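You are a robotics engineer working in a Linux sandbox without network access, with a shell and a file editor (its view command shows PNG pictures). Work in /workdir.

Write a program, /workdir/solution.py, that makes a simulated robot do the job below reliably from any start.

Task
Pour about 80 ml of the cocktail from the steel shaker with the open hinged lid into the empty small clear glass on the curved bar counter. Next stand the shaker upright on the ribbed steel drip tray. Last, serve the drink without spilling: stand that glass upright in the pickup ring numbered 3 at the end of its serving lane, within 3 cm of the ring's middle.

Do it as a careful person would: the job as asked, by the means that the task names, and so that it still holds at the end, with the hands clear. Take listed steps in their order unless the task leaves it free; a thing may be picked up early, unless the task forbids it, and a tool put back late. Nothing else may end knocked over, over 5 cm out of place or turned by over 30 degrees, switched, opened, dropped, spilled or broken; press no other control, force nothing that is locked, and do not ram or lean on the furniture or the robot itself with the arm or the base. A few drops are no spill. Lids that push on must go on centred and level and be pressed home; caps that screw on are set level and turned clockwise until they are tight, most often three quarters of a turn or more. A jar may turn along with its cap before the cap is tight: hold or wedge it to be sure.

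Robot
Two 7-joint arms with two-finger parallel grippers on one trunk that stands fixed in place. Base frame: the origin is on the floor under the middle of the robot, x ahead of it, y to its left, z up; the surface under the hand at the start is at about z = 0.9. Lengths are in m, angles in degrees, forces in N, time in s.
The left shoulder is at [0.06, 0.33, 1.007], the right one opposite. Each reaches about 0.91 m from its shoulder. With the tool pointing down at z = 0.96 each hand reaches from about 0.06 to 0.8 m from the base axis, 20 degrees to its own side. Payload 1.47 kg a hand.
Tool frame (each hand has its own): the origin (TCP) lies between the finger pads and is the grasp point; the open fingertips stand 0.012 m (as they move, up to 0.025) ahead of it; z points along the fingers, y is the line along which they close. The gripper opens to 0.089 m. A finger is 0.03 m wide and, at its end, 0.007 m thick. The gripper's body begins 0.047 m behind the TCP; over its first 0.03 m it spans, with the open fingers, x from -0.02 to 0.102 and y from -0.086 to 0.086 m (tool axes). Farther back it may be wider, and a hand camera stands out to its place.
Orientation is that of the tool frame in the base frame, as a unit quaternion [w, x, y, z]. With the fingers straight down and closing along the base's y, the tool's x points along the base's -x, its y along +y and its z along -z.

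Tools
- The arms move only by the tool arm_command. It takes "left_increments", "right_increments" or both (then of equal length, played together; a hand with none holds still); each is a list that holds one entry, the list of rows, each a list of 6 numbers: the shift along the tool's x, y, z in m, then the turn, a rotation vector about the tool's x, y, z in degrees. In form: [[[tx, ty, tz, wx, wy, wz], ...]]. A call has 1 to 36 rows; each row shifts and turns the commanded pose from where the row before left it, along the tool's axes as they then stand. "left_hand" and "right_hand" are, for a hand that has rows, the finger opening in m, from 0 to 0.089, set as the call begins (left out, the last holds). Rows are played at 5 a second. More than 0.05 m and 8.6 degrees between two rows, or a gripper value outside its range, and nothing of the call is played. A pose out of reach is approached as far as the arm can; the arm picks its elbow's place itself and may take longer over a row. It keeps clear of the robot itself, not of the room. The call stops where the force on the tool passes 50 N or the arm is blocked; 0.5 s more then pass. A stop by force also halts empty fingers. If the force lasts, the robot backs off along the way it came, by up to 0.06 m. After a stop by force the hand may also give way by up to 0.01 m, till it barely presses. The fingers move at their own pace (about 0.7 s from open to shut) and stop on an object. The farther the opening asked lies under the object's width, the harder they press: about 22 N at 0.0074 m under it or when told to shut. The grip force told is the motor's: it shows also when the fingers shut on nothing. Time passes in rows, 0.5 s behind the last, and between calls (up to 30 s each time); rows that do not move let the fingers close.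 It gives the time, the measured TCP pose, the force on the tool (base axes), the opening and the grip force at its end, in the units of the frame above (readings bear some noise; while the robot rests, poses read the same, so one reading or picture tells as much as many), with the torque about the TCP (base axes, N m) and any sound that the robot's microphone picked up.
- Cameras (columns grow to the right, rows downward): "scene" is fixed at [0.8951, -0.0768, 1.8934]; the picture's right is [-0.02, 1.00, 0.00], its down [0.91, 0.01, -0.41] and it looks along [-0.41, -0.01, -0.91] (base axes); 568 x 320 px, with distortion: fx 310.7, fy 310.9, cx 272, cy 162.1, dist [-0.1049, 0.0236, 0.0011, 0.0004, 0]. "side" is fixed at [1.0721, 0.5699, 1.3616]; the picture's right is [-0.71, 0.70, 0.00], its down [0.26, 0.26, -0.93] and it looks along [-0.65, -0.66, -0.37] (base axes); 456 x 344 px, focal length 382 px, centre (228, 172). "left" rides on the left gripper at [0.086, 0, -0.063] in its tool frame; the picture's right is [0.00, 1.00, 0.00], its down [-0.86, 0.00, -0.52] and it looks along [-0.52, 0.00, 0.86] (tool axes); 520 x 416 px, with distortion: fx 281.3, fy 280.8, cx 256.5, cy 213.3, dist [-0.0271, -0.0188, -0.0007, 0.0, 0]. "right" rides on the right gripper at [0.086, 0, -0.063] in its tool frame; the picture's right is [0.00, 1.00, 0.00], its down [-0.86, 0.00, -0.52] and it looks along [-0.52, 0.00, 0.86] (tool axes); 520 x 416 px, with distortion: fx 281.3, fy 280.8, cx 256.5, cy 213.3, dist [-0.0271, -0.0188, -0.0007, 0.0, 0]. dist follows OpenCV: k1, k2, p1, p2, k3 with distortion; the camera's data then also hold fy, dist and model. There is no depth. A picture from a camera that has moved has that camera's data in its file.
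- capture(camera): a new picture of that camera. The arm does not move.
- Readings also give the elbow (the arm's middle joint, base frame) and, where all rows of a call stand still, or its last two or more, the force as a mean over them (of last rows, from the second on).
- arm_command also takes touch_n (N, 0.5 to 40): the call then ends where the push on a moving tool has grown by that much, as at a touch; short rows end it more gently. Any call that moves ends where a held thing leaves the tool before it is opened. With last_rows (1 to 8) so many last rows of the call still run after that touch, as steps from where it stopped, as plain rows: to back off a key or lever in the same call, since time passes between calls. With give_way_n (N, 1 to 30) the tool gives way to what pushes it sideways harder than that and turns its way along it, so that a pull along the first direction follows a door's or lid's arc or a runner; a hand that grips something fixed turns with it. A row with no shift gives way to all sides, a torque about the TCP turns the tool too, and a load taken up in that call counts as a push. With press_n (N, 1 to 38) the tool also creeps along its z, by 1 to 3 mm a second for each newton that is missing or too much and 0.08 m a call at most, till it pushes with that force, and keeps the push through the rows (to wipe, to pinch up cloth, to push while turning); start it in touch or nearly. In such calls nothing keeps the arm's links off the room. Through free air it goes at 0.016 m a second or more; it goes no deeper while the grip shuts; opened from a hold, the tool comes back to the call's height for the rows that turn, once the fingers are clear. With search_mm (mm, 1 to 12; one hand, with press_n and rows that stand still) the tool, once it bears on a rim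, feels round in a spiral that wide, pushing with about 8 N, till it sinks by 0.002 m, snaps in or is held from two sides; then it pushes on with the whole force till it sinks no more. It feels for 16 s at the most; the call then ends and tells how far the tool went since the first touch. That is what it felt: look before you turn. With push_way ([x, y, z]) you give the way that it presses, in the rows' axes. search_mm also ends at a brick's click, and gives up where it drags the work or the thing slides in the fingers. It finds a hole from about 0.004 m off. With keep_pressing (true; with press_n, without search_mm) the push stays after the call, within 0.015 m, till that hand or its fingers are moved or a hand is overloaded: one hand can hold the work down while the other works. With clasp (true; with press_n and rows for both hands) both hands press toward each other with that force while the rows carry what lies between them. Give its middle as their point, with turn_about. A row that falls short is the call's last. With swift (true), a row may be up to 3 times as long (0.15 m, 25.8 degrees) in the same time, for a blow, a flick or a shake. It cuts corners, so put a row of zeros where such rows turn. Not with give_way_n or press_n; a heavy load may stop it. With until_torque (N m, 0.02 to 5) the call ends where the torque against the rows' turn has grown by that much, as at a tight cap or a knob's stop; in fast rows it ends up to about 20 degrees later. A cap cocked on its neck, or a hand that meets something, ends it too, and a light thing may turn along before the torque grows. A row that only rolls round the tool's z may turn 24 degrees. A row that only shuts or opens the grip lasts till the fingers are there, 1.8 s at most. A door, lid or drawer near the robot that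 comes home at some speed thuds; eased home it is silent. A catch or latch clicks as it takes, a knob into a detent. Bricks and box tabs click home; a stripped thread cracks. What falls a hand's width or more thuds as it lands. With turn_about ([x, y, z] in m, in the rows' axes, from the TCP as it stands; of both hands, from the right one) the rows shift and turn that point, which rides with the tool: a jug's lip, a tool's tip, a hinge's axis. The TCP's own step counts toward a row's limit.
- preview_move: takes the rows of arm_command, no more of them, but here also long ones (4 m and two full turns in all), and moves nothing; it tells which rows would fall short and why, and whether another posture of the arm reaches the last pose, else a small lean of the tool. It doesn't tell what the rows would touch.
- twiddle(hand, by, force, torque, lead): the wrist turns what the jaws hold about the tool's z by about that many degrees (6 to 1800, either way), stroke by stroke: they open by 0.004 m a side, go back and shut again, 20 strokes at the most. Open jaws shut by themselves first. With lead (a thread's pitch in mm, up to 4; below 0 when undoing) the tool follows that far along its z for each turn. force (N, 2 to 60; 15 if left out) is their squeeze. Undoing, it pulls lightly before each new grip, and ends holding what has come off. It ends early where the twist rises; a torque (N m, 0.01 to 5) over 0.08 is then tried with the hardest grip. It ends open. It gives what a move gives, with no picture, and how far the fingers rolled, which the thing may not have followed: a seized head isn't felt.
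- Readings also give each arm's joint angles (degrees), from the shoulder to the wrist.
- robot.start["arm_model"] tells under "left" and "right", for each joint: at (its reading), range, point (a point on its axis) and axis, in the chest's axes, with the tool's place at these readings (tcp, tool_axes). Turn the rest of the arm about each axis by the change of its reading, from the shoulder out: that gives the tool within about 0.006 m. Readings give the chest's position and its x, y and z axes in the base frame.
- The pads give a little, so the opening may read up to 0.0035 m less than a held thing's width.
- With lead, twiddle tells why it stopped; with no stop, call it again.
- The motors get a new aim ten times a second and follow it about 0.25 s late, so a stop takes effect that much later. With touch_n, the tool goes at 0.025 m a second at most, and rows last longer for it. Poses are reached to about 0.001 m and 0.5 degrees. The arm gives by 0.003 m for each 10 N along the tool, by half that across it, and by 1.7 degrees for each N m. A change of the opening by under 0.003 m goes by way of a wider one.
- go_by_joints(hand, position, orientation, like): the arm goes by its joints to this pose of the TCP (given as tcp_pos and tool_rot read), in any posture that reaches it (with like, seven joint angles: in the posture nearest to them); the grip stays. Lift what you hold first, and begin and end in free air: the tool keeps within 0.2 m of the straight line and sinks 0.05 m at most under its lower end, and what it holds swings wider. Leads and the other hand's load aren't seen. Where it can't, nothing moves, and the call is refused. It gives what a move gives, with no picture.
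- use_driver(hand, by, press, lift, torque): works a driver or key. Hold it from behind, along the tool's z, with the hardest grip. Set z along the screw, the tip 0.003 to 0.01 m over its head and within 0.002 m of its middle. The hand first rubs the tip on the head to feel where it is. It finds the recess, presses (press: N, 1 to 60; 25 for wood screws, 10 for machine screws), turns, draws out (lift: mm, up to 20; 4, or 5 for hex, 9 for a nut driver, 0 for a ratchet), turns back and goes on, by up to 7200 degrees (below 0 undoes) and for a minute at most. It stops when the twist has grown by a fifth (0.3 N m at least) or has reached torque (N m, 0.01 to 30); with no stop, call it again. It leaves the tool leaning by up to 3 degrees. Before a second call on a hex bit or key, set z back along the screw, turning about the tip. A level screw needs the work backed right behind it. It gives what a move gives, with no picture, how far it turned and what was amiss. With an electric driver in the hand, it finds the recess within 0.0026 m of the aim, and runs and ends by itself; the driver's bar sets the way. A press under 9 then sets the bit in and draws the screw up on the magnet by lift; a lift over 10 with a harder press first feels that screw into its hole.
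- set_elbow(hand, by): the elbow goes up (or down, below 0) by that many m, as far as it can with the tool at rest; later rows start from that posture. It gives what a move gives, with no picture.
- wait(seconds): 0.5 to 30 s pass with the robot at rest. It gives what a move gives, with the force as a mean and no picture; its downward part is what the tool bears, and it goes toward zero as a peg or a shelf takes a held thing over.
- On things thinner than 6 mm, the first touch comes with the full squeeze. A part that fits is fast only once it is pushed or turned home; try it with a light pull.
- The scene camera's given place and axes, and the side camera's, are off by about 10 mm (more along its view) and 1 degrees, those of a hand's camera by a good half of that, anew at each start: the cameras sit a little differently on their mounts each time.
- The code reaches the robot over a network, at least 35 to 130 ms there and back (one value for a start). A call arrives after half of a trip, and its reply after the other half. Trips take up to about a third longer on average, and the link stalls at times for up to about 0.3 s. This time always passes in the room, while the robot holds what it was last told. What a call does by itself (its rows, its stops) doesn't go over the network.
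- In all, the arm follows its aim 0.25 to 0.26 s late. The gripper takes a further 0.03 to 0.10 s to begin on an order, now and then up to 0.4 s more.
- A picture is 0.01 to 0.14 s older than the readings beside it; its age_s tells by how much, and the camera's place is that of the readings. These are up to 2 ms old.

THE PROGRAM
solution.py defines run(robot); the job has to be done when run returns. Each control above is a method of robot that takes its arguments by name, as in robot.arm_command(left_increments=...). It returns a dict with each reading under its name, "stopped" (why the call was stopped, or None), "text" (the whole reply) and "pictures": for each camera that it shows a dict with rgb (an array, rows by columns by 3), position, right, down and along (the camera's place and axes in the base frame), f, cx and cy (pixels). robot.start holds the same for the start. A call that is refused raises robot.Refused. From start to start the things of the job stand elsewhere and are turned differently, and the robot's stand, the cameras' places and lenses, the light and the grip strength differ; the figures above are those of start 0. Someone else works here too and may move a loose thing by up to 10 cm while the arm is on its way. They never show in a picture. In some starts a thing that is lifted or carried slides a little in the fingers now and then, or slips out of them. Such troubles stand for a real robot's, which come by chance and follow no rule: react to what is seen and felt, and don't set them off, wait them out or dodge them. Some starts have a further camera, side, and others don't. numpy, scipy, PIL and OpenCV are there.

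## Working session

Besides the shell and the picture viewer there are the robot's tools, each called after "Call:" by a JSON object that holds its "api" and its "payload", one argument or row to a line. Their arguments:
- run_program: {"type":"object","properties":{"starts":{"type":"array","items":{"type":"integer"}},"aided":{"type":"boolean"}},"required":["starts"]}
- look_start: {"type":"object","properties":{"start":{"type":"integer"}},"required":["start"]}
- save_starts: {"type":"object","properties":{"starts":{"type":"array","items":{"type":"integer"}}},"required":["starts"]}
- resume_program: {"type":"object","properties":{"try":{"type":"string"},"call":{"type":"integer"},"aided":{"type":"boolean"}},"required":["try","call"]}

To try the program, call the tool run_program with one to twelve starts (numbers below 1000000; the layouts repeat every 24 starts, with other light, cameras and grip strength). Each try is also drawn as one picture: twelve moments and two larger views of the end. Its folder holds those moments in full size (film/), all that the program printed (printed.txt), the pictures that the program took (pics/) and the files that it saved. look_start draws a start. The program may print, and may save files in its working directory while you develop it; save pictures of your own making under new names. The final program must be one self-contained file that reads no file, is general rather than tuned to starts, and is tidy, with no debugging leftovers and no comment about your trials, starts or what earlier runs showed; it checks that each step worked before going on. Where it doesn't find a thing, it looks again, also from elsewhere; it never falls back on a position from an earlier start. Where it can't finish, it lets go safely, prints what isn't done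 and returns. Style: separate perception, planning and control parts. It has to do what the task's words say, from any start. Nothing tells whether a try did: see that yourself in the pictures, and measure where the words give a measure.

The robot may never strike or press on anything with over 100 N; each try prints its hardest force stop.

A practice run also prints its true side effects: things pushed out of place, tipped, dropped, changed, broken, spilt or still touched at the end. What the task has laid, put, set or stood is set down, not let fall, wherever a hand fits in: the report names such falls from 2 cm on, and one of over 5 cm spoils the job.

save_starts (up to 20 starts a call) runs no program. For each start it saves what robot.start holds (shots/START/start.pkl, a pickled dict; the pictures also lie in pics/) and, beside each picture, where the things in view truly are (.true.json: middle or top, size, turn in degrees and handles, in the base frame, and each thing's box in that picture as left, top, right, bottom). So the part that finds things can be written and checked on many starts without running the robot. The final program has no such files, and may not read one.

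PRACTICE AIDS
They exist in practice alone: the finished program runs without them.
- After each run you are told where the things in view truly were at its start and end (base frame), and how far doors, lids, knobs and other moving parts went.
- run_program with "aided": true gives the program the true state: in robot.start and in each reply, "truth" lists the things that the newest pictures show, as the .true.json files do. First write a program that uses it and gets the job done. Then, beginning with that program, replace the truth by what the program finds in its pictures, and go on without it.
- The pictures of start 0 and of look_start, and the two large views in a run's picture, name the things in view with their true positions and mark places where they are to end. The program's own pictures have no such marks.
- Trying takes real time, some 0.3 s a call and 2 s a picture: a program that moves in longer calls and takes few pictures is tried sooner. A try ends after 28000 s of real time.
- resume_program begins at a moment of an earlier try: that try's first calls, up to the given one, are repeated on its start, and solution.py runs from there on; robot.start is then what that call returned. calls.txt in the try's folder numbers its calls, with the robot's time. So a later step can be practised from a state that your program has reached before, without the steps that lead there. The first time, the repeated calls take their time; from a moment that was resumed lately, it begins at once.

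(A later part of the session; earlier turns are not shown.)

```bash
cd /workdir && cat src/f_job.py
```

```text
# ======================================================================================
# The job
# ======================================================================================

MOVED = 0.02                    # a thing this far from where it was seen has been moved
MOST_ATTEMPTS = 16
SHORT_OF_RING = 0.007           # the glass is aimed this far before the ring's middle, at the lane's very end
# Views over the counter: the target's x and y, yaw and downward angle; mirrored for the right hand.
SURVEY = [(0.77, 0.30, 3.0, 60.0), (0.77, 0.02, -25.0, 60.0), (0.56, 0.02, -38.0, 68.0)]
SURVEY_AGAIN = [(0.9, 0.45, 15.0, 58.0), (0.9, 0.14, -10.0, 60.0), (0.66, 0.16, -20.0, 75.0), (0.56, 0.36, 10.0, 80.0)]


class Job:
    def __init__(self, robot):
        self.link = Link(robot)
        self.hands = {name: Hand(self.link, arm) for name, arm in ARMS.items()}
        self.sight = Sight()
        self.room = Room(unseen_z=TALLEST_Z)
        self.planner = None

    # ---- the steps in their order ----

    def do(self):
        pictures = self.link.readings["pictures"]
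        self.survey([self.shot_of(hand, pictures[name]) for name, hand in self.hands.items()], [SURVEY, SURVEY_AGAIN])
        self.planner = Planner([ring[:3, 3] for ring in self.sight.rings],
                               transform(self.sight.ring, [(-SHORT_OF_RING, 0.0, 0.0)])[0])
        self.achieve(Planner.pouring, self.drink_is_poured)
        self.achieve(Planner.stowing, self.shaker_is_on_tray)
        self.achieve(Planner.serving, self.glass_is_in_ring)

    def achieve(self, plan, done):
        step = setback = None
        for _ in range(MOST_ATTEMPTS):
            try:
                if setback is not None:
                    self.recover(step, setback)
                if done():
                    return
                step, setback = next(iter(plan(self.planner, self.room)), None), None
                if step is None:
                    raise Trouble("neither arm has a way to do the next step")
                self.perform(step)
            except Setback as error:
                print(f"Setback: {error}.")
                setback = error
        raise Trouble("a step failed time after time")

    def drink_is_poured(self):
        return self.room.drink_ml > DRINK_ML - 12.0

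    def shaker_is_on_tray(self):
        least = SHAKER.foot_radius + 0.005
        return self.room.shaker is not None and self.room.tray_overlap(self.place_of(SHAKER)) > least

    def glass_is_in_ring(self):
        return self.room.glass is not None and distance(self.place_of(GLASS), self.planner.ring) < 0.013

    def undone(self):
        checks = {"pouring the drink": self.drink_is_poured, "standing the shaker on the tray": self.shaker_is_on_tray,
                  f"serving the glass in ring {RING_NUMBER}": self.glass_is_in_ring}
        return [step for step, done in checks.items() if self.planner is None or not done()]

    def wind_up(self):
        """Stand down what is still held, and take both hands out of the way."""
        for hand in self.hands.values():
            with suppress(Setback):
                self.free_hand(hand)
            if hand.holds:
                with suppress(Setback):
                    self.put_down(hand)
        for hand in self.hands.values():
            if not hand.holds:
                with suppress(Setback):
                    self.park(hand)

    # ---- moving an empty hand ----

    def partner(self, hand):
        return self.hands[other(hand.arm).name]

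    def standing_things(self):
        return replace(self.room, **{hand.load.name: None for hand in self.hands.values() if hand.load})

    def room_of(self, hand):
        return replace(self.standing_things(), other_arm=self.partner(hand).balls)

    def try_transit(self, hand, goal):
        def arrived():
            return span(hand.pose, hand.arm.pose(goal), 0.015, 4.0) < 1

        if arrived() and np.abs(hand.posture - goal).max() < 0.3:
            return True
        failures = 0
        for _ in range(8):
            bows = random_bows(failures) if failures else PLAIN_BOWS
            way = plan_transit(hand.arm, hand.posture, goal, self.room_of(hand), bows)
            failures += way is None or not hand.go_through(way)
            if arrived() or failures > 2:
                break
        return arrived()

    def transit(self, hand, goal):
        by_way_of = easy_posture(hand.arm, make_pose([0.48, 0.33 * hand.arm.side, 1.36], tool_axes(0.0, 35.0)))
        if not (self.try_transit(hand, goal) or self.try_transit(hand, by_way_of) and self.try_transit(hand, goal)):
            raise NoWay(f"the {hand.name} arm has no free way")

    def park(self, hand):
        self.transit(hand, parked(hand.arm))

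    # ---- looking ----

    def shot(self, hand):
        return self.shot_of(hand, self.link.call("capture", camera=hand.name)["pictures"][hand.name])

    def shot_of(self, hand, picture):
        return Shot(hand.name, picture, self.partner(hand).balls)

    def look_over(self, places):
        """Shots of the counter from both hands."""
        shots = []
        for hand in self.hands.values():
            with suppress(NoWay):
                self.park(self.partner(hand))
            for x, y, yaw, down in places:
                target, reach = np.array([x, y * hand.arm.side, COUNTER_Z]), 0.46 / np.sin(np.radians(down))
                goal = easy_posture(hand.arm, view_pose(target, yaw * hand.arm.side, down, reach))
                if goal is not None and self.try_transit(hand, goal):
                    shots.append(self.shot(hand))
        return shots

    def survey(self, shots, rounds):
        """Find all things anywhere on the counter, with further rounds of views while one is missing."""
        self.room = replace(self.room, unseen_z=TALLEST_Z)
        for places in rounds:
            shots += self.look_over(places)
            room = self.sight.survey(shots, self.room.drink_ml)
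            found = {"shaker": room.shaker, "glass": room.glass, "tray": room.tray, "ring": self.sight.ring}
            missing = [name for name, pose in found.items() if pose is None]
            if not missing:
                self.room = room
                return
        self.room = replace(self.room, shaker=room.shaker, glass=room.glass)
        raise Trouble("not found: " + ", ".join(missing))

    def place_of(self, thing):
        return getattr(self.room, thing.name)[:3, 3]

    def locate(self, thing, shot):
        """Look for a thing near where it stood, and note where it is. Gives the score, None if its place is hidden."""
        pose, score = self.sight.find(thing, shot, self.standing_things())
        if score < CLEAR_SCORE and not self.sight.shows_place(thing, shot, self.standing_things()):
            return None
        if score > FAINT_SCORE:
            self.room = self.room.having(thing, pose)
        return score

    def look_at(self, thing, shot):
        """Find a thing again, and tell how far it is from where it stood."""
        before = self.place_of(thing)
        if (self.locate(thing, shot) or 0.0) <= FAINT_SCORE:
            raise Lost(thing.name)
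        return distance(before, self.place_of(thing))

    def watch(self, hand, thing, route, legs):
        """Look at a thing with the free hand, from out of the way of the other arm's coming legs."""
        worker = self.partner(hand)
        first, whole = (postures_along(worker.arm, worker.posture[None],
                                       np.array([sum((route.legs[name] for name in names), [])]))[0][0]
                        for names in (legs[:1], legs))
        moments = (worker.posture, worker.posture, first[-1], whole[(len(first) + len(whole)) // 2])
        screens = [ball_list(worker.arm, q, worker.load, worker.grip) for q in moments]
        swept = ball_list(worker.arm, np.vstack([worker.posture, whole[::2], whole[-1]]), worker.load, worker.grip)
        room = replace(self.room_of(hand), other_arm=swept)
        pose, scores = getattr(room, thing.name), []
        for goal in islice(plan_looks(hand.arm, hand.posture, outline_points(thing, pose), room, screens), 4):
            if self.try_transit(hand, goal) and room_margin(hand.arm, hand.posture, room) > LEAST_MARGIN:
                score = self.locate(thing, self.shot(hand))
                scores += [] if score is None else [score]
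                if max(scores, default=0.0) > CLEAR_SCORE:
                    break
        if scores and max(scores) <= FAINT_SCORE:
            raise Lost(thing.name)
        if room_margin(hand.arm, hand.posture, room) < LEAST_MARGIN:
            self.park(hand)
        return distance(pose[:3, 3], self.place_of(thing))

    def has_moved(self, thing, hand):
        """A further look, which the working arm may block."""
        before = self.place_of(thing)
        score = self.locate(thing, self.shot(hand))
        return score is not None and (score < 0.0 or distance(before, self.place_of(thing)) > MOVED)

    # ---- one step: pick up, pour if so told, put down ----

    def perform(self, step):
        hand, vessel = self.hands[step.route.arm.name], step.vessel
        self.park(self.partner(hand))
        self.transit(hand, step.route.first)
        self.approach(hand, step)
        self.pick_up(hand, vessel)
        if step.pours:
            self.pour(hand, step)
        self.carry(hand, step)
        self.put_down(hand)
        self.look_at(vessel, self.shot(hand))

    def plan_on(self, routes, step, room, pours):
        """The best way on from a grasp; the shaker should come to stand so that the glass can be served."""
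        goals, room = tray_goals(self.room.tray) if step.to_tray else step.goals, replace(room, other_arm=None)
        steps = continue_step(routes, step.vessel, goals, room, pours)
        if not steps:
            raise NoWay(f"the arm has no way on with the {step.vessel.name}")
        return (step.to_tray and self.planner.then_serve(steps, room) or steps)[0].route

    def plan_holding(self, hand, step, pours):
        return self.plan_on([Route(hand.arm, hand.posture, hand.posture, hand.grip)], step, self.room_of(hand), pours)

    def confirm(self, vessel, hand, leeway=MOVED):
        """See that the vessel still stands in its place, and that the other one has not come in the way."""
        shot, neighbour = self.shot(hand), fellow(vessel)
        if self.look_at(vessel, shot) > leeway:
            raise Setback(f"the {vessel.name} has been moved")
        pose, score = self.sight.find(neighbour, shot, self.room)
        if score > CLEAR_SCORE and distance(pose[:3, 3], self.place_of(neighbour)) > 1.5 * MOVED:
            self.room = self.room.having(neighbour, pose)
            raise Setback(f"the {neighbour.name} has been moved")

    def approach(self, hand, step):
        """Come down before the vessel and bring the open fingers round it, looking and feeling on the way."""
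        vessel = step.vessel
        self.confirm(vessel, hand)
        room = self.room_of(hand)
        route = self.plan_on(plan_pick_from(hand.arm, hand.posture, vessel, room), step, room, step.pours)
        above, before, grasp = route.legs["in"]
        hand.move([above], STEADY)
        stages = int(np.ceil((above[2, 3] - before[2, 3]) / 0.058))
        for stage in range(1, stages + 1):
            self.confirm(vessel, hand)
            hand.move([blend(above, before, np.array(stage / stages))], STEADY, touch_n=FEEL_N)
        ahead = heading(yaw_of(grasp))
        for back, leeway in ((0.045, MOVED), (0.0, 0.01)):
            self.confirm(vessel, hand, leeway)
            tool = vessel.grasp_pose(getattr(self.room, vessel.name), yaw_of(grasp))
            in_line = shifted(tool, ahead * ((hand.pose[:3, 3] - tool[:3, 3]) @ ahead))
            hand.move([in_line, shifted(tool, -back * ahead)], GENTLE, touch_n=FEEL_N)

    def pick_up(self, hand, vessel):
        pose = getattr(self.room, vessel.name)
        hand.grasp(vessel, np.linalg.inv(hand.pose) @ pose)
        hand.move([shifted(hand.pose, UP * (LIFTED_Z - pose[2, 3]))], GENTLE)
        self.check_grip(hand)

    def seen_grip(self, hand):
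        return self.sight.held(hand.load, self.shot(hand), hand.grip, self.room.drink_ml)

    def check_grip(self, hand, keep=False):
        """See how the vessel sits in the fingers. With keep, the known grip stays as long as it sits well."""
        seen, proper = self.seen_grip(hand), np.linalg.inv(hand.load.grasp_pose(np.eye(4), 0.0))
        lean = np.degrees(np.arccos(min(seen[:3, 2] @ proper[:3, 2], 1.0)))
        slid = lean > 9.0 or abs((seen[:3, 3] - proper[:3, 3]) @ proper[:3, 2]) > 0.011
        if not keep:
            hand.grip = seen
        if slid:
            raise Setback(f"the {hand.load.name} has slid in the fingers")

    def pour(self, hand, step):
        """Bring the shaker to the glass and pour. The aim lies between where two looks saw the glass."""
        watcher = self.partner(hand)
        for _ in range(4):
            if distance(self.place_of(GLASS), self.planner.ring) < 0.05:
                raise Setback("the empty glass stands in its ring")
            route = self.plan_holding(hand, step, pours=True)
            if self.watch(watcher, GLASS, route, ("bring", "tip")) > MOVED:
                continue
            hand.carry(route.legs["bring"])
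            gauge = PourGauge(hand.weigh(TARE_SECONDS), TARE_SECONDS, self.room.drink_ml)
            self.check_grip(hand)
            if self.has_moved(GLASS, watcher):
                continue
            aim = make_pose((route.pour.glass[:3, 3] + self.place_of(GLASS)) / 2)
            if self.tip(Pourer(hand, replace(route.pour, glass=aim), gauge)):
                self.check_grip(hand)
                return
        raise Setback("the glass does not stay in its place")

    def tip(self, pourer):
        """Pour, unless the glass is moved in the last moment; the shaker comes back upright in any case."""
        hand, watcher, gauge = pourer.hand, self.partner(pourer.hand), pourer.gauge
        try:
            pourer.tip_to(50.0)
            if self.has_moved(GLASS, watcher):
                return False
            while not pourer.finished:
                self.check_grip(hand, keep=True)
                pourer.add_portion()
                level = self.sight.level(self.shot(watcher), self.standing_things(), gauge.poured)
                if level is not None and gauge.poured > 30.0:
                    gauge.note_level(level)
        finally:
            self.room = replace(self.room, drink_ml=gauge.poured)
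            pourer.tip_to(0.0)
        if not self.drink_is_poured():
            raise Trouble("the shaker gives no more")
        return True

    def carry(self, hand, step):
        watcher = self.partner(hand)
        for _ in range(4):
            route = self.plan_holding(hand, step, pours=False)
            if step.to_tray and self.watch(watcher, TRAY, route, ("carry", "lower", "leave")) > MOVED:
                continue
            hand.carry(route.legs["carry"])
            self.check_grip(hand)
            if not (step.to_tray and self.has_moved(TRAY, watcher)):
                return
        raise Setback("the tray does not stay in its place")

    def put_down(self, hand):
        """Lower the load until it stands, let go, and draw back."""
        vessel = hand.load
        if not any(hand.lower_to_touch((hand.pose @ hand.grip)[2, 3] - self.rest_of(hand)[2, 3]) for _ in range(3)):
            raise Setback(f"the {vessel.name} met no surface")
        self.let_go(hand)
        self.draw_back(hand, vessel)

    def rest_of(self, hand):
        """Where the load would stand, right below where it is."""
        pose = hand.pose @ hand.grip
        return standing(pose[:3, 3], azimuth_of(pose[:3, 0]), self.room.feet_at(pose[None, :3, 3])[0, 2])

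    def let_go(self, hand):
        self.room = self.room.having(hand.load, self.rest_of(hand))
        hand.let_go()

    def draw_back(self, hand, vessel):
        """Take the open hand away from the vessel, and up."""
        tool = hand.pose
        ahead = heading(yaw_of(tool))
        pose = getattr(self.room, vessel.name)
        back = standoff(vessel, pose, yaw_of(tool)) - max((pose[:3, 3] - tool[:3, 3]) @ ahead - vessel.grip_short, 0.0)
        if back > 0.005 and tool[2, 3] < COUNTER_Z + vessel.grip_height + 0.045:
            hand.move([shifted(tool, -ahead * back)], GENTLE)
        hand.move([shifted(hand.pose, UP * (HOVER_Z - hand.pose[2, 3]))], STEADY)

    # ---- after a setback ----

    def recover(self, step, setback):
        """Get back to empty hands in free air and a known room."""
        hand, vessel = self.hands[step.route.arm.name], step.vessel
        self.free_hand(hand)
        if hand.pose[2, 3] < HOVER_Z - 0.02:
            self.draw_back(hand, vessel)
        if isinstance(setback, (NoWay, Lost)):
            self.planner.shun(step)
        if not isinstance(setback, Lost) or setback.name == vessel.name:
            with suppress(Lost):
                self.look_at(vessel, self.shot(hand))
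                return
        self.survey([], [SURVEY + SURVEY_AGAIN])

    def free_hand(self, hand):
        """Stand the load down where it is or at a free spot nearby."""
        vessel = hand.load
        if hand.holds:
            hand.grip = self.seen_grip(hand)
            place = self.rest_of(hand)[:3, 3]
            on_tray = vessel is SHAKER and self.drink_is_poured() and self.room.tray_overlap(place) > 0.04
            if not (on_tray or is_free(place, self.room, vessel)):
                self.park(self.partner(hand))
                spots = free_spots(self.room, self.planner.rings, vessel, place)[:6]
                for route in plan_place([Route(hand.arm, hand.posture, hand.posture, hand.grip)], vessel, spots,
                                        self.room_of(hand), count=1):
                    hand.carry(route.legs["carry"])
            self.put_down(hand)
        elif vessel is not None:
            self.let_go(hand)
            self.draw_back(hand, vessel)


def run(robot):
    job = Job(robot)
    try:
        job.do()
    except (Trouble, Setback) as trouble:
        print(f"Stopped: {trouble}.")
    job.wind_up()
    undone = job.undone()
    print("Not done: " + "; ".join(undone) + "." if undone else f"Done: {job.room.drink_ml:.0f} ml served.")
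```

```bash
cd /workdir && cat src/e_ctl.py src/b_kin.py; sed -n 160,185p src/c_see.py
```

```text
# ======================================================================================
# Control
# ======================================================================================

# Paces: the most shift and turn in a row.
STEADY = (0.025, 5.0)
GENTLE = (0.012, 2.5)
FEEL_N = 3.0                    # a touch of this force stops a hand that nears a thing
CARRY_FEEL_N = 4.0
NOD_ML = 3.5                    # what a nod of the tilted shaker brings out by itself
TARE_SECONDS = 60.0             # the force is noisy, so the shaker is weighed this long before the pour
WEIGH_SECONDS = 25.0            # and this long after each portion
MOST_ROWS = 36
STILL_ROW = [0.0] * 6


def paced(poses, pace):
    """Cut a path into calls. Each is a stack of poses, one a row, that starts and ends softly."""
    length = np.r_[0.0, np.cumsum(span(poses[:-1], poses[1:], *pace))]
    calls = max(1, int(np.ceil(length[-1] / (MOST_ROWS - 5))))
    part = length[-1] / calls
    rows = np.arange(1, int(np.ceil(part)) + 5)
    progress = np.cumsum(np.minimum(4, np.minimum(rows, rows[::-1])))
    for call in range(calls):
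        at = part * (call + progress / progress[-1])
        k = np.clip(np.searchsorted(length, at) - 1, 0, len(poses) - 2)
        yield blend(poses[k], poses[k + 1], (at - length[k]) / np.maximum(length[k + 1] - length[k], 1e-9))


def increments(start, poses):
    before = np.concatenate([start[None], poses[:-1]])
    shifts = np.einsum("nji,nj->ni", before[:, :3, :3], poses[:, :3, 3] - before[:, :3, 3])
    return np.hstack([shifts, np.degrees(turn_between(before, poses))]).tolist()


class Link:
    """Calls to the robot, and its latest readings."""

    def __init__(self, robot):
        self.robot, self.readings = robot, robot.start

    def call(self, name, **arguments):
        try:
            reply = getattr(self.robot, name)(**arguments)
        except self.robot.Refused as refusal:
            raise NoWay(f"{name} was refused: {refusal}") from refusal
        if "left_tcp_pos" in reply:
            self.readings = reply
        return reply


class Hand:
    """Moves one arm, and knows what it holds."""

    def __init__(self, link, arm):
        self.link, self.arm, self.name = link, arm, arm.name
        self.load = self.grip = None

    def reading(self, key):
        return self.link.readings[f"{self.name}_{key}"]

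    @property
    def posture(self):
        return np.radians(self.reading("joint angles"))

    @property
    def pose(self):
        rotation = Rotation.from_quat(np.roll(self.reading("tool_rot"), -1))
        return make_pose(self.reading("tcp_pos"), rotation.as_matrix())

    @property
    def balls(self):
        return ball_list(self.arm, self.posture, self.load, self.grip)

    @property
    def holds(self):
        return self.load is not None and abs(self.reading("grip_width") - self.load.grip_width) < 0.012

    def play(self, rows, **options):
        return self.link.call("arm_command", **{f"{self.name}_increments": [rows]}, **options)["stopped"]

    def move(self, keys, pace, start=None, **options):
        """Go through key poses. With start, go by their steps from that pose, not from the measured one."""
        aim = self.pose if start is None else start
        for poses in paced(np.array([aim, *keys]), pace):
            self.check(self.play(increments(aim, poses), **options), poses[-1])
            aim = poses[-1]

    def carry(self, keys):
        """Lift the load to the first key pose; go through the others, and stop if it touches anything."""
        self.move(keys[:1], GENTLE)
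        self.move(keys[1:], STEADY, touch_n=CARRY_FEEL_N)

    def check(self, stopped, aim):
        if self.load is not None and not self.holds:
            raise Setback(f"the {self.load.name} slipped from the {self.name} hand")
        if stopped or span(self.pose, aim, 0.012, 4.0) > 1:
            raise Setback(f"the {self.name} hand did not arrive: {stopped or 'it fell short'}")

    def set_fingers(self, width):
        self.play([STILL_ROW] * 5, **{f"{self.name}_hand": width})

    def grasp(self, vessel, grip):
        self.set_fingers(0.0)
        self.load, self.grip = vessel, grip
        if not self.holds:
            raise Setback(f"the {self.name} hand did not get the {vessel.name}")

    def let_go(self):
        self.load = self.grip = None
        self.set_fingers(OPEN_WIDTH)

    def lower_to_touch(self, gap):
        """Lower the load over a gap and a little more, slowly at the end; tells whether it touched."""
        steps = np.r_[np.full(int(np.clip((gap - 0.005) / 0.004, 0, 20)), 0.004), np.full(14, 0.0015)]
        start = self.pose
        poses = np.array([shifted(start, -UP * depth) for depth in np.cumsum(steps)])
        return bool(self.play(increments(start, poses), touch_n=2.5))

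    def weigh(self, seconds):
        """The mean weight of the load, in ml of drink."""
        calls = int(np.ceil(seconds / 30))
        forces = [self.link.call("wait", seconds=seconds / calls)[f"{self.name}_mean force"] for _ in range(calls)]
        self.check(None, self.pose)
        return -np.mean(forces, 0)[2] / NEWTON_PER_ML

    def go_through(self, postures):
        """Go by the joints, until the arm takes quite another posture; tells whether the robot went along."""
        for q in postures:
            pose = self.arm.pose(q)
            orientation = np.roll(Rotation.from_matrix(pose[:3, :3]).as_quat(), 1)
            try:
                reply = self.link.call("go_by_joints", hand=self.name, position=pose[:3, 3].tolist(),
                                       orientation=orientation.tolist(), like=np.degrees(q).tolist())
            except NoWay:
                return False
            self.check(reply["stopped"], pose)
            if np.abs(self.posture - q).max() > np.radians(28):
                break
        return True


class PourGauge:
    """A Kalman filter for what has left the shaker, from its tilts, its weights and the level in the glass (in ml)."""

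    def __init__(self, weight, seconds, poured):
        self.state = np.array([poured, weight + poured, 0.0])   # poured, the first weight, how far off the level reads
        self.spread = np.diag([0.0, self.weight_noise(seconds), 3.5 ** 2])
        self.capacity, self.running = weight - EMPTY_SHAKER_ML, False

    @staticmethod
    def weight_noise(seconds):
        return (0.5 / NEWTON_PER_ML) ** 2 / (10 * seconds)

    @property
    def poured(self):
        return self.state[0]

    def tilt_for(self, portion):
        """The tilt at which a further portion runs out. It is less sure until the drink has begun to run."""
        self.spread[0, 0] += (2.5 + 0.2 * portion if self.running else 12.0) ** 2
        self.state[0] += portion
        self.capacity -= portion - NOD_ML * self.running
        return float(np.interp(-self.capacity, -np.array(CAPACITY_ML), CAPACITY_TILTS))

    def note(self, reads, reading, noise):
        gain = self.spread @ reads / (reads @ self.spread @ reads + noise)
        self.state += gain * (reading - reads @ self.state)
        self.spread -= np.outer(gain, reads @ self.spread)

    def note_weight(self, weight, seconds):
        self.note(np.array([-1.0, 1.0, 0.0]), weight, self.weight_noise(seconds))
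        self.running = self.poured > 15.0

    def note_level(self, amount):
        self.note(np.array([1.0, 0.0, 1.0]), amount, 1.5 ** 2)


class Pourer:
    """Tips the held shaker over the glass, a portion at a time."""

    def __init__(self, hand, pour, gauge):
        self.hand, self.pour, self.gauge, self.tilt = hand, pour, gauge, 0.0

    @property
    def finished(self):
        return self.gauge.poured > DRINK_ML - 3.5 or self.tilt >= MOST_TILT - 2.5

    def tool_at(self, tilt):
        return self.pour.shaker_pose(tilt) @ np.linalg.inv(self.hand.grip)

    def tip_to(self, tilt):
        start = self.tool_at(self.tilt) if self.tilt else None
        tilts, self.tilt = np.linspace(self.tilt, tilt, int(abs(tilt - self.tilt) / 3) + 2), tilt
        self.hand.move([self.tool_at(t) for t in tilts], GENTLE, start)

    def nod_to(self, tilt):
        """Dip a little past the tilt and come back to it, so that even a small portion gets running."""
        start, poses = self.tool_at(self.tilt), np.array([self.tool_at(tilt + dip) for dip in (1.0, 2.5, 1.0, 0.0)])
        self.tilt = tilt
        self.hand.check(self.hand.play(increments(start, poses)), poses[-1])

    def add_portion(self):
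        """Pour about half of what is missing, let it run out, and weigh the shaker."""
        tilt = min(self.gauge.tilt_for(max(0.48 * (DRINK_ML - self.gauge.poured), 4.0)), MOST_TILT - 2.5)
        if tilt - self.tilt > 2.0:
            self.tip_to(tilt - 1.0)
        self.nod_to(tilt)
        self.hand.weigh(6.0)
        self.gauge.note_weight(self.hand.weigh(WEIGH_SECONDS), WEIGH_SECONDS)
# ======================================================================================
# Kinematics
# ======================================================================================

UPPER_ARM = np.array([0.0525, 0.0, 0.293])
FOREARM = np.array([-0.0775, 0.0, 0.3425])
WRIST_TO_TCP = np.array([-0.076, 0.0, 0.247])
CAMERA_PLACE = np.array([0.086, 0.0, -0.063])
CAMERA_TILT = 31.2              # a hand's camera looks this much lower than the tool points
OPEN_WIDTH = 0.089
# Joint ranges, narrowed where the arm would be stretched out or fold onto the robot.
JOINT_LOW = np.radians([-175, -74, -175, 26, -175, -93, -175])
JOINT_HIGH = np.radians([175, 118, 175, 172, 175, 178, 175])
# Balls (x, y, z, radius) that cover the left arm, link by link; the right arm is its mirror image.
LINK_BALLS = {
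    "upper": [(0, 0, .10, .06), (0, 0, .19, .055)],
    "fore": [(0, -.055, 0, .052), (0, .055, 0, .052), (-.06, 0, 0, .052), (-.0775, 0, .06, .046),
             (-.0775, 0, .12, .046), (-.0775, 0, .175, .046)],
    "strap": [(0, .04, -.125, .038), (0, .07, -.065, .036)],
    "wrist": [(0, -.008, 0, .041), (0, .03, 0, .041), (0, .068, 0, .041), (-.038, 0, .015, .043),
              (-.076, 0, 0, .043), (-.076, 0, .045, .041), (-.076, 0, .09, .041)],
    "tool": [(0, .018, -.125, .039), (0, -.018, -.125, .039), (-.038, 0, -.105, .024),
             (.06, 0, -.093, .012), (.086, 0, -.063, .018),
             (0, .028, -.085, .033), (0, -.028, -.085, .033), (0, .068, -.055, .022),
             (0, -.068, -.055, .022), (0, .06, -.025, .018), (0, -.06, -.025, .018),
             (0, .05, 0, .016), (0, -.05, 0, .016)],
}
BALL_RADII = np.array([ball[3] for balls in LINK_BALLS.values() for ball in balls])
JAW_BALLS = 8                   # the last ones: palm and fingers
HAND_BALLS = len(LINK_BALLS["wrist"]) + len(LINK_BALLS["tool"])


def tool_axes(yaw, pitch):
    """The tool points along yaw, pitched down, with its camera on top."""
    ahead, p = heading(yaw), np.radians(pitch)
    x, z = ahead * np.sin(p) + UP * np.cos(p), ahead * np.cos(p) - UP * np.sin(p)
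    return np.stack([x, np.cross(z, x), z], 1)


def turn_between(a, b):
    """Rotation vector, in a's axes, that leads from pose a to pose b."""
    relative = a[..., :3, :3].swapaxes(-1, -2) @ b[..., :3, :3]
    return Rotation.from_matrix(relative.reshape(-1, 3, 3)).as_rotvec().reshape(relative.shape[:-1])


def blend(a, b, share):
    """Poses part of the way from a to b; share has the shape of the result's leading axes."""
    turn = turn_between(a, b) * share[..., None]
    pose = np.broadcast_to(a, share.shape + (4, 4)).copy()
    step = Rotation.from_rotvec(turn.reshape(-1, 3)).as_matrix().reshape(share.shape + (3, 3))
    pose[..., :3, :3] = a[..., :3, :3] @ step
    pose[..., :3, 3] += (b[..., :3, 3] - a[..., :3, 3]) * share[..., None]
    return pose


def span(a, b, shift, turn):
    """How many steps of at most this shift and turn it takes from pose a to pose b."""
    return np.maximum(np.linalg.norm(b[..., :3, 3] - a[..., :3, 3], axis=-1) / shift,
                      np.degrees(np.linalg.norm(turn_between(a, b), axis=-1)) / turn)


class Arm:
    """One arm's geometry. Postures may be stacked along leading axes."""

    def __init__(self, name, side):
        self.name, self.side = name, side
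        self.shoulder = np.array([0.06, 0.33 * side, 1.007])
        self.sense = np.array([-side, 1, -side, 1, -side, 1, -side], float)

    def links(self, q):
        """Each link's axes and origin."""
        q = np.asarray(q) * self.sense
        swing = about_z(q[..., 0])
        upper = swing @ about_y(q[..., 1]) @ about_z(q[..., 2])
        fore = upper @ about_y(q[..., 3])
        strap = fore @ about_z(q[..., 4])
        wrist = strap @ about_y(q[..., 5])
        elbow = self.shoulder + upper @ UPPER_ARM
        centre = elbow + fore @ FOREARM
        shoulder = np.broadcast_to(self.shoulder, elbow.shape)
        return {"swing": (swing, shoulder), "upper": (upper, shoulder), "fore": (fore, elbow),
                "strap": (strap, centre), "wrist": (wrist, centre),
                "tool": (wrist @ about_z(q[..., 6] + np.pi), centre + wrist @ WRIST_TO_TCP)}

    def pose(self, q):
        pose = np.zeros(np.shape(q)[:-1] + (4, 4))
        pose[..., :3, :3], pose[..., :3, 3] = self.links(q)["tool"]
        pose[..., 3, 3] = 1.0
        return pose

    def balls(self, q):
        links, mirror = self.links(q), [1, self.side, 1]
        return np.concatenate(
            [links[name][1][..., None, :] + (np.array(balls)[:, :3] * mirror) @ links[name][0].swapaxes(-1, -2)
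             for name, balls in LINK_BALLS.items()], -2)

    def follow(self, q, poses):
        """Postures and misses along poses (n, steps, 4, 4), by least joint motion, as the robot goes."""
        postures = []
        for k in range(poses.shape[1]):
            for _ in range(2):
                links = self.links(q)
                axes, tcp = links["tool"]
                error = np.hstack([poses[:, k, :3, 3] - tcp,
                                   0.5 * np.cross(axes, poses[:, k, :3, :3], axis=1).sum(2)])
                joints = [("swing", 2), ("swing", 1), ("upper", 2), ("fore", 1), ("strap", 2),
                          ("wrist", 1), ("tool", 2)]
                turn = np.stack([links[n][0][..., i] for n, i in joints], 1) * self.sense[:, None]
                lever = np.stack([tcp - links[n][1] for n, _ in joints], 1)
                jacobian = np.concatenate([np.cross(turn, lever), turn], 2)
                normal = jacobian.swapaxes(1, 2) @ jacobian + 2e-5 * np.eye(6)
                q = q + (jacobian @ np.linalg.solve(normal, error[..., None]))[..., 0]
            postures.append(q)
        postures = np.stack(postures, 1)
        return postures, np.linalg.norm((poses - self.pose(postures))[..., :3, 3], axis=-1)

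    def postures(self, pose, rolls):
        """The unflipped postures that reach the pose with these angles of the last joint."""
        roll = np.radians(np.asarray(rolls, float)) * self.sense[6]
        wrist = pose[:3, :3] @ about_z(-roll - np.pi)
        reach = pose[:3, 3] - wrist @ WRIST_TO_TCP - self.shoulder
        a, b = np.linalg.norm(UPPER_ARM), np.linalg.norm(FOREARM)
        bend = ((reach ** 2).sum(1) - a * a - b * b) / (2 * a * b)
        q4 = (np.arccos(np.clip(bend, -1, 1)) + np.arctan2(UPPER_ARM[0], UPPER_ARM[2])
              - np.arctan2(FOREARM[0], FOREARM[2]))
        in_fore = UPPER_ARM @ about_y(q4) + FOREARM
        in_wrist = np.einsum("nji,nj->ni", wrist, reach)
        sine = -in_wrist[:, 1] / (in_fore[:, 0] + 1e-9)
        valid = (np.abs(bend) < 1) & (np.abs(sine) < 1)
        first, found = np.arcsin(np.clip(sine, -1, 1)), []
        for q5 in (first, np.pi - first):
            q6 = (np.arctan2(in_fore[:, 0] * np.cos(q5), in_fore[:, 2])
                  - np.arctan2(in_wrist[:, 0], in_wrist[:, 2]))
            upper = wrist @ about_y(-q6) @ about_z(-q5) @ about_y(-q4)
            for lean in (1, -1):
                q = np.stack([np.arctan2(lean * upper[:, 1, 2], lean * upper[:, 0, 2]),
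                              lean * np.arccos(np.clip(upper[:, 2, 2], -1, 1)),
                              np.arctan2(lean * upper[:, 2, 1], -lean * upper[:, 2, 0]),
                              q4, q5, q6, roll], 1) * self.sense
                q = np.radians(wrapped(np.degrees(q)))
                plain = np.all(np.abs(q[:, [0, 2, 4]]) < np.radians([110, 110, 125]), 1)
                found.append(q[valid & plain & np.all((q > JOINT_LOW) & (q < JOINT_HIGH), 1)])
        return np.vstack(found)


ARMS = {"left": Arm("left", 1), "right": Arm("right", -1)}


def other(arm):
    return ARMS["right" if arm.name == "left" else "left"]


        x, y = (local[..., k] / np.maximum(local[..., 2], 0.005) for k in (0, 1))
        square = np.minimum(x * x + y * y, 2.0)
        scale = 1 + square * (self.bend[0] + square * self.bend[1])
        return x * scale * self.focal[0] + self.centre[0], y * scale * self.focal[1] + self.centre[1]

    def screen(self, balls):
        """Leave out what lies behind the balls."""
        rows, columns = np.ogrid[:self.depth.shape[0], :self.depth.shape[1]]
        x, y = (columns - self.centre[0]) / self.focal[0], (rows - self.centre[1]) / self.focal[1]
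        length = np.sqrt(x * x + y * y + 1)
        for centre, radius in zip(self.local(balls[:, :3]), balls[:, 3]):
            if centre[2] > radius:
                hidden = x * centre[0] + y * centre[1] + centre[2] > length * np.sqrt(centre @ centre - radius ** 2)
                self.depth[hidden] = np.minimum(self.depth[hidden], centre[2])

    def screen_fingers(self):
        for mirror in ([1, 1, 1], [1, -1, 1]):
            corners = self.pixels(self.local(transform(self.tool, np.vstack([FINGER, KNUCKLE]) * mirror)))
            outline = [np.int32(np.column_stack(corners))]
            cv2.fillPoly(self.depth, outline, 0.0)
            cv2.polylines(self.depth, outline, True, 0.0, 9)

    def screen_marks(self, rings, tray):
        """Leave out the strong edges of the lanes, the rings and the tray."""
        marks = np.zeros(self.depth.shape, np.uint8)
        for ring in rings:
```

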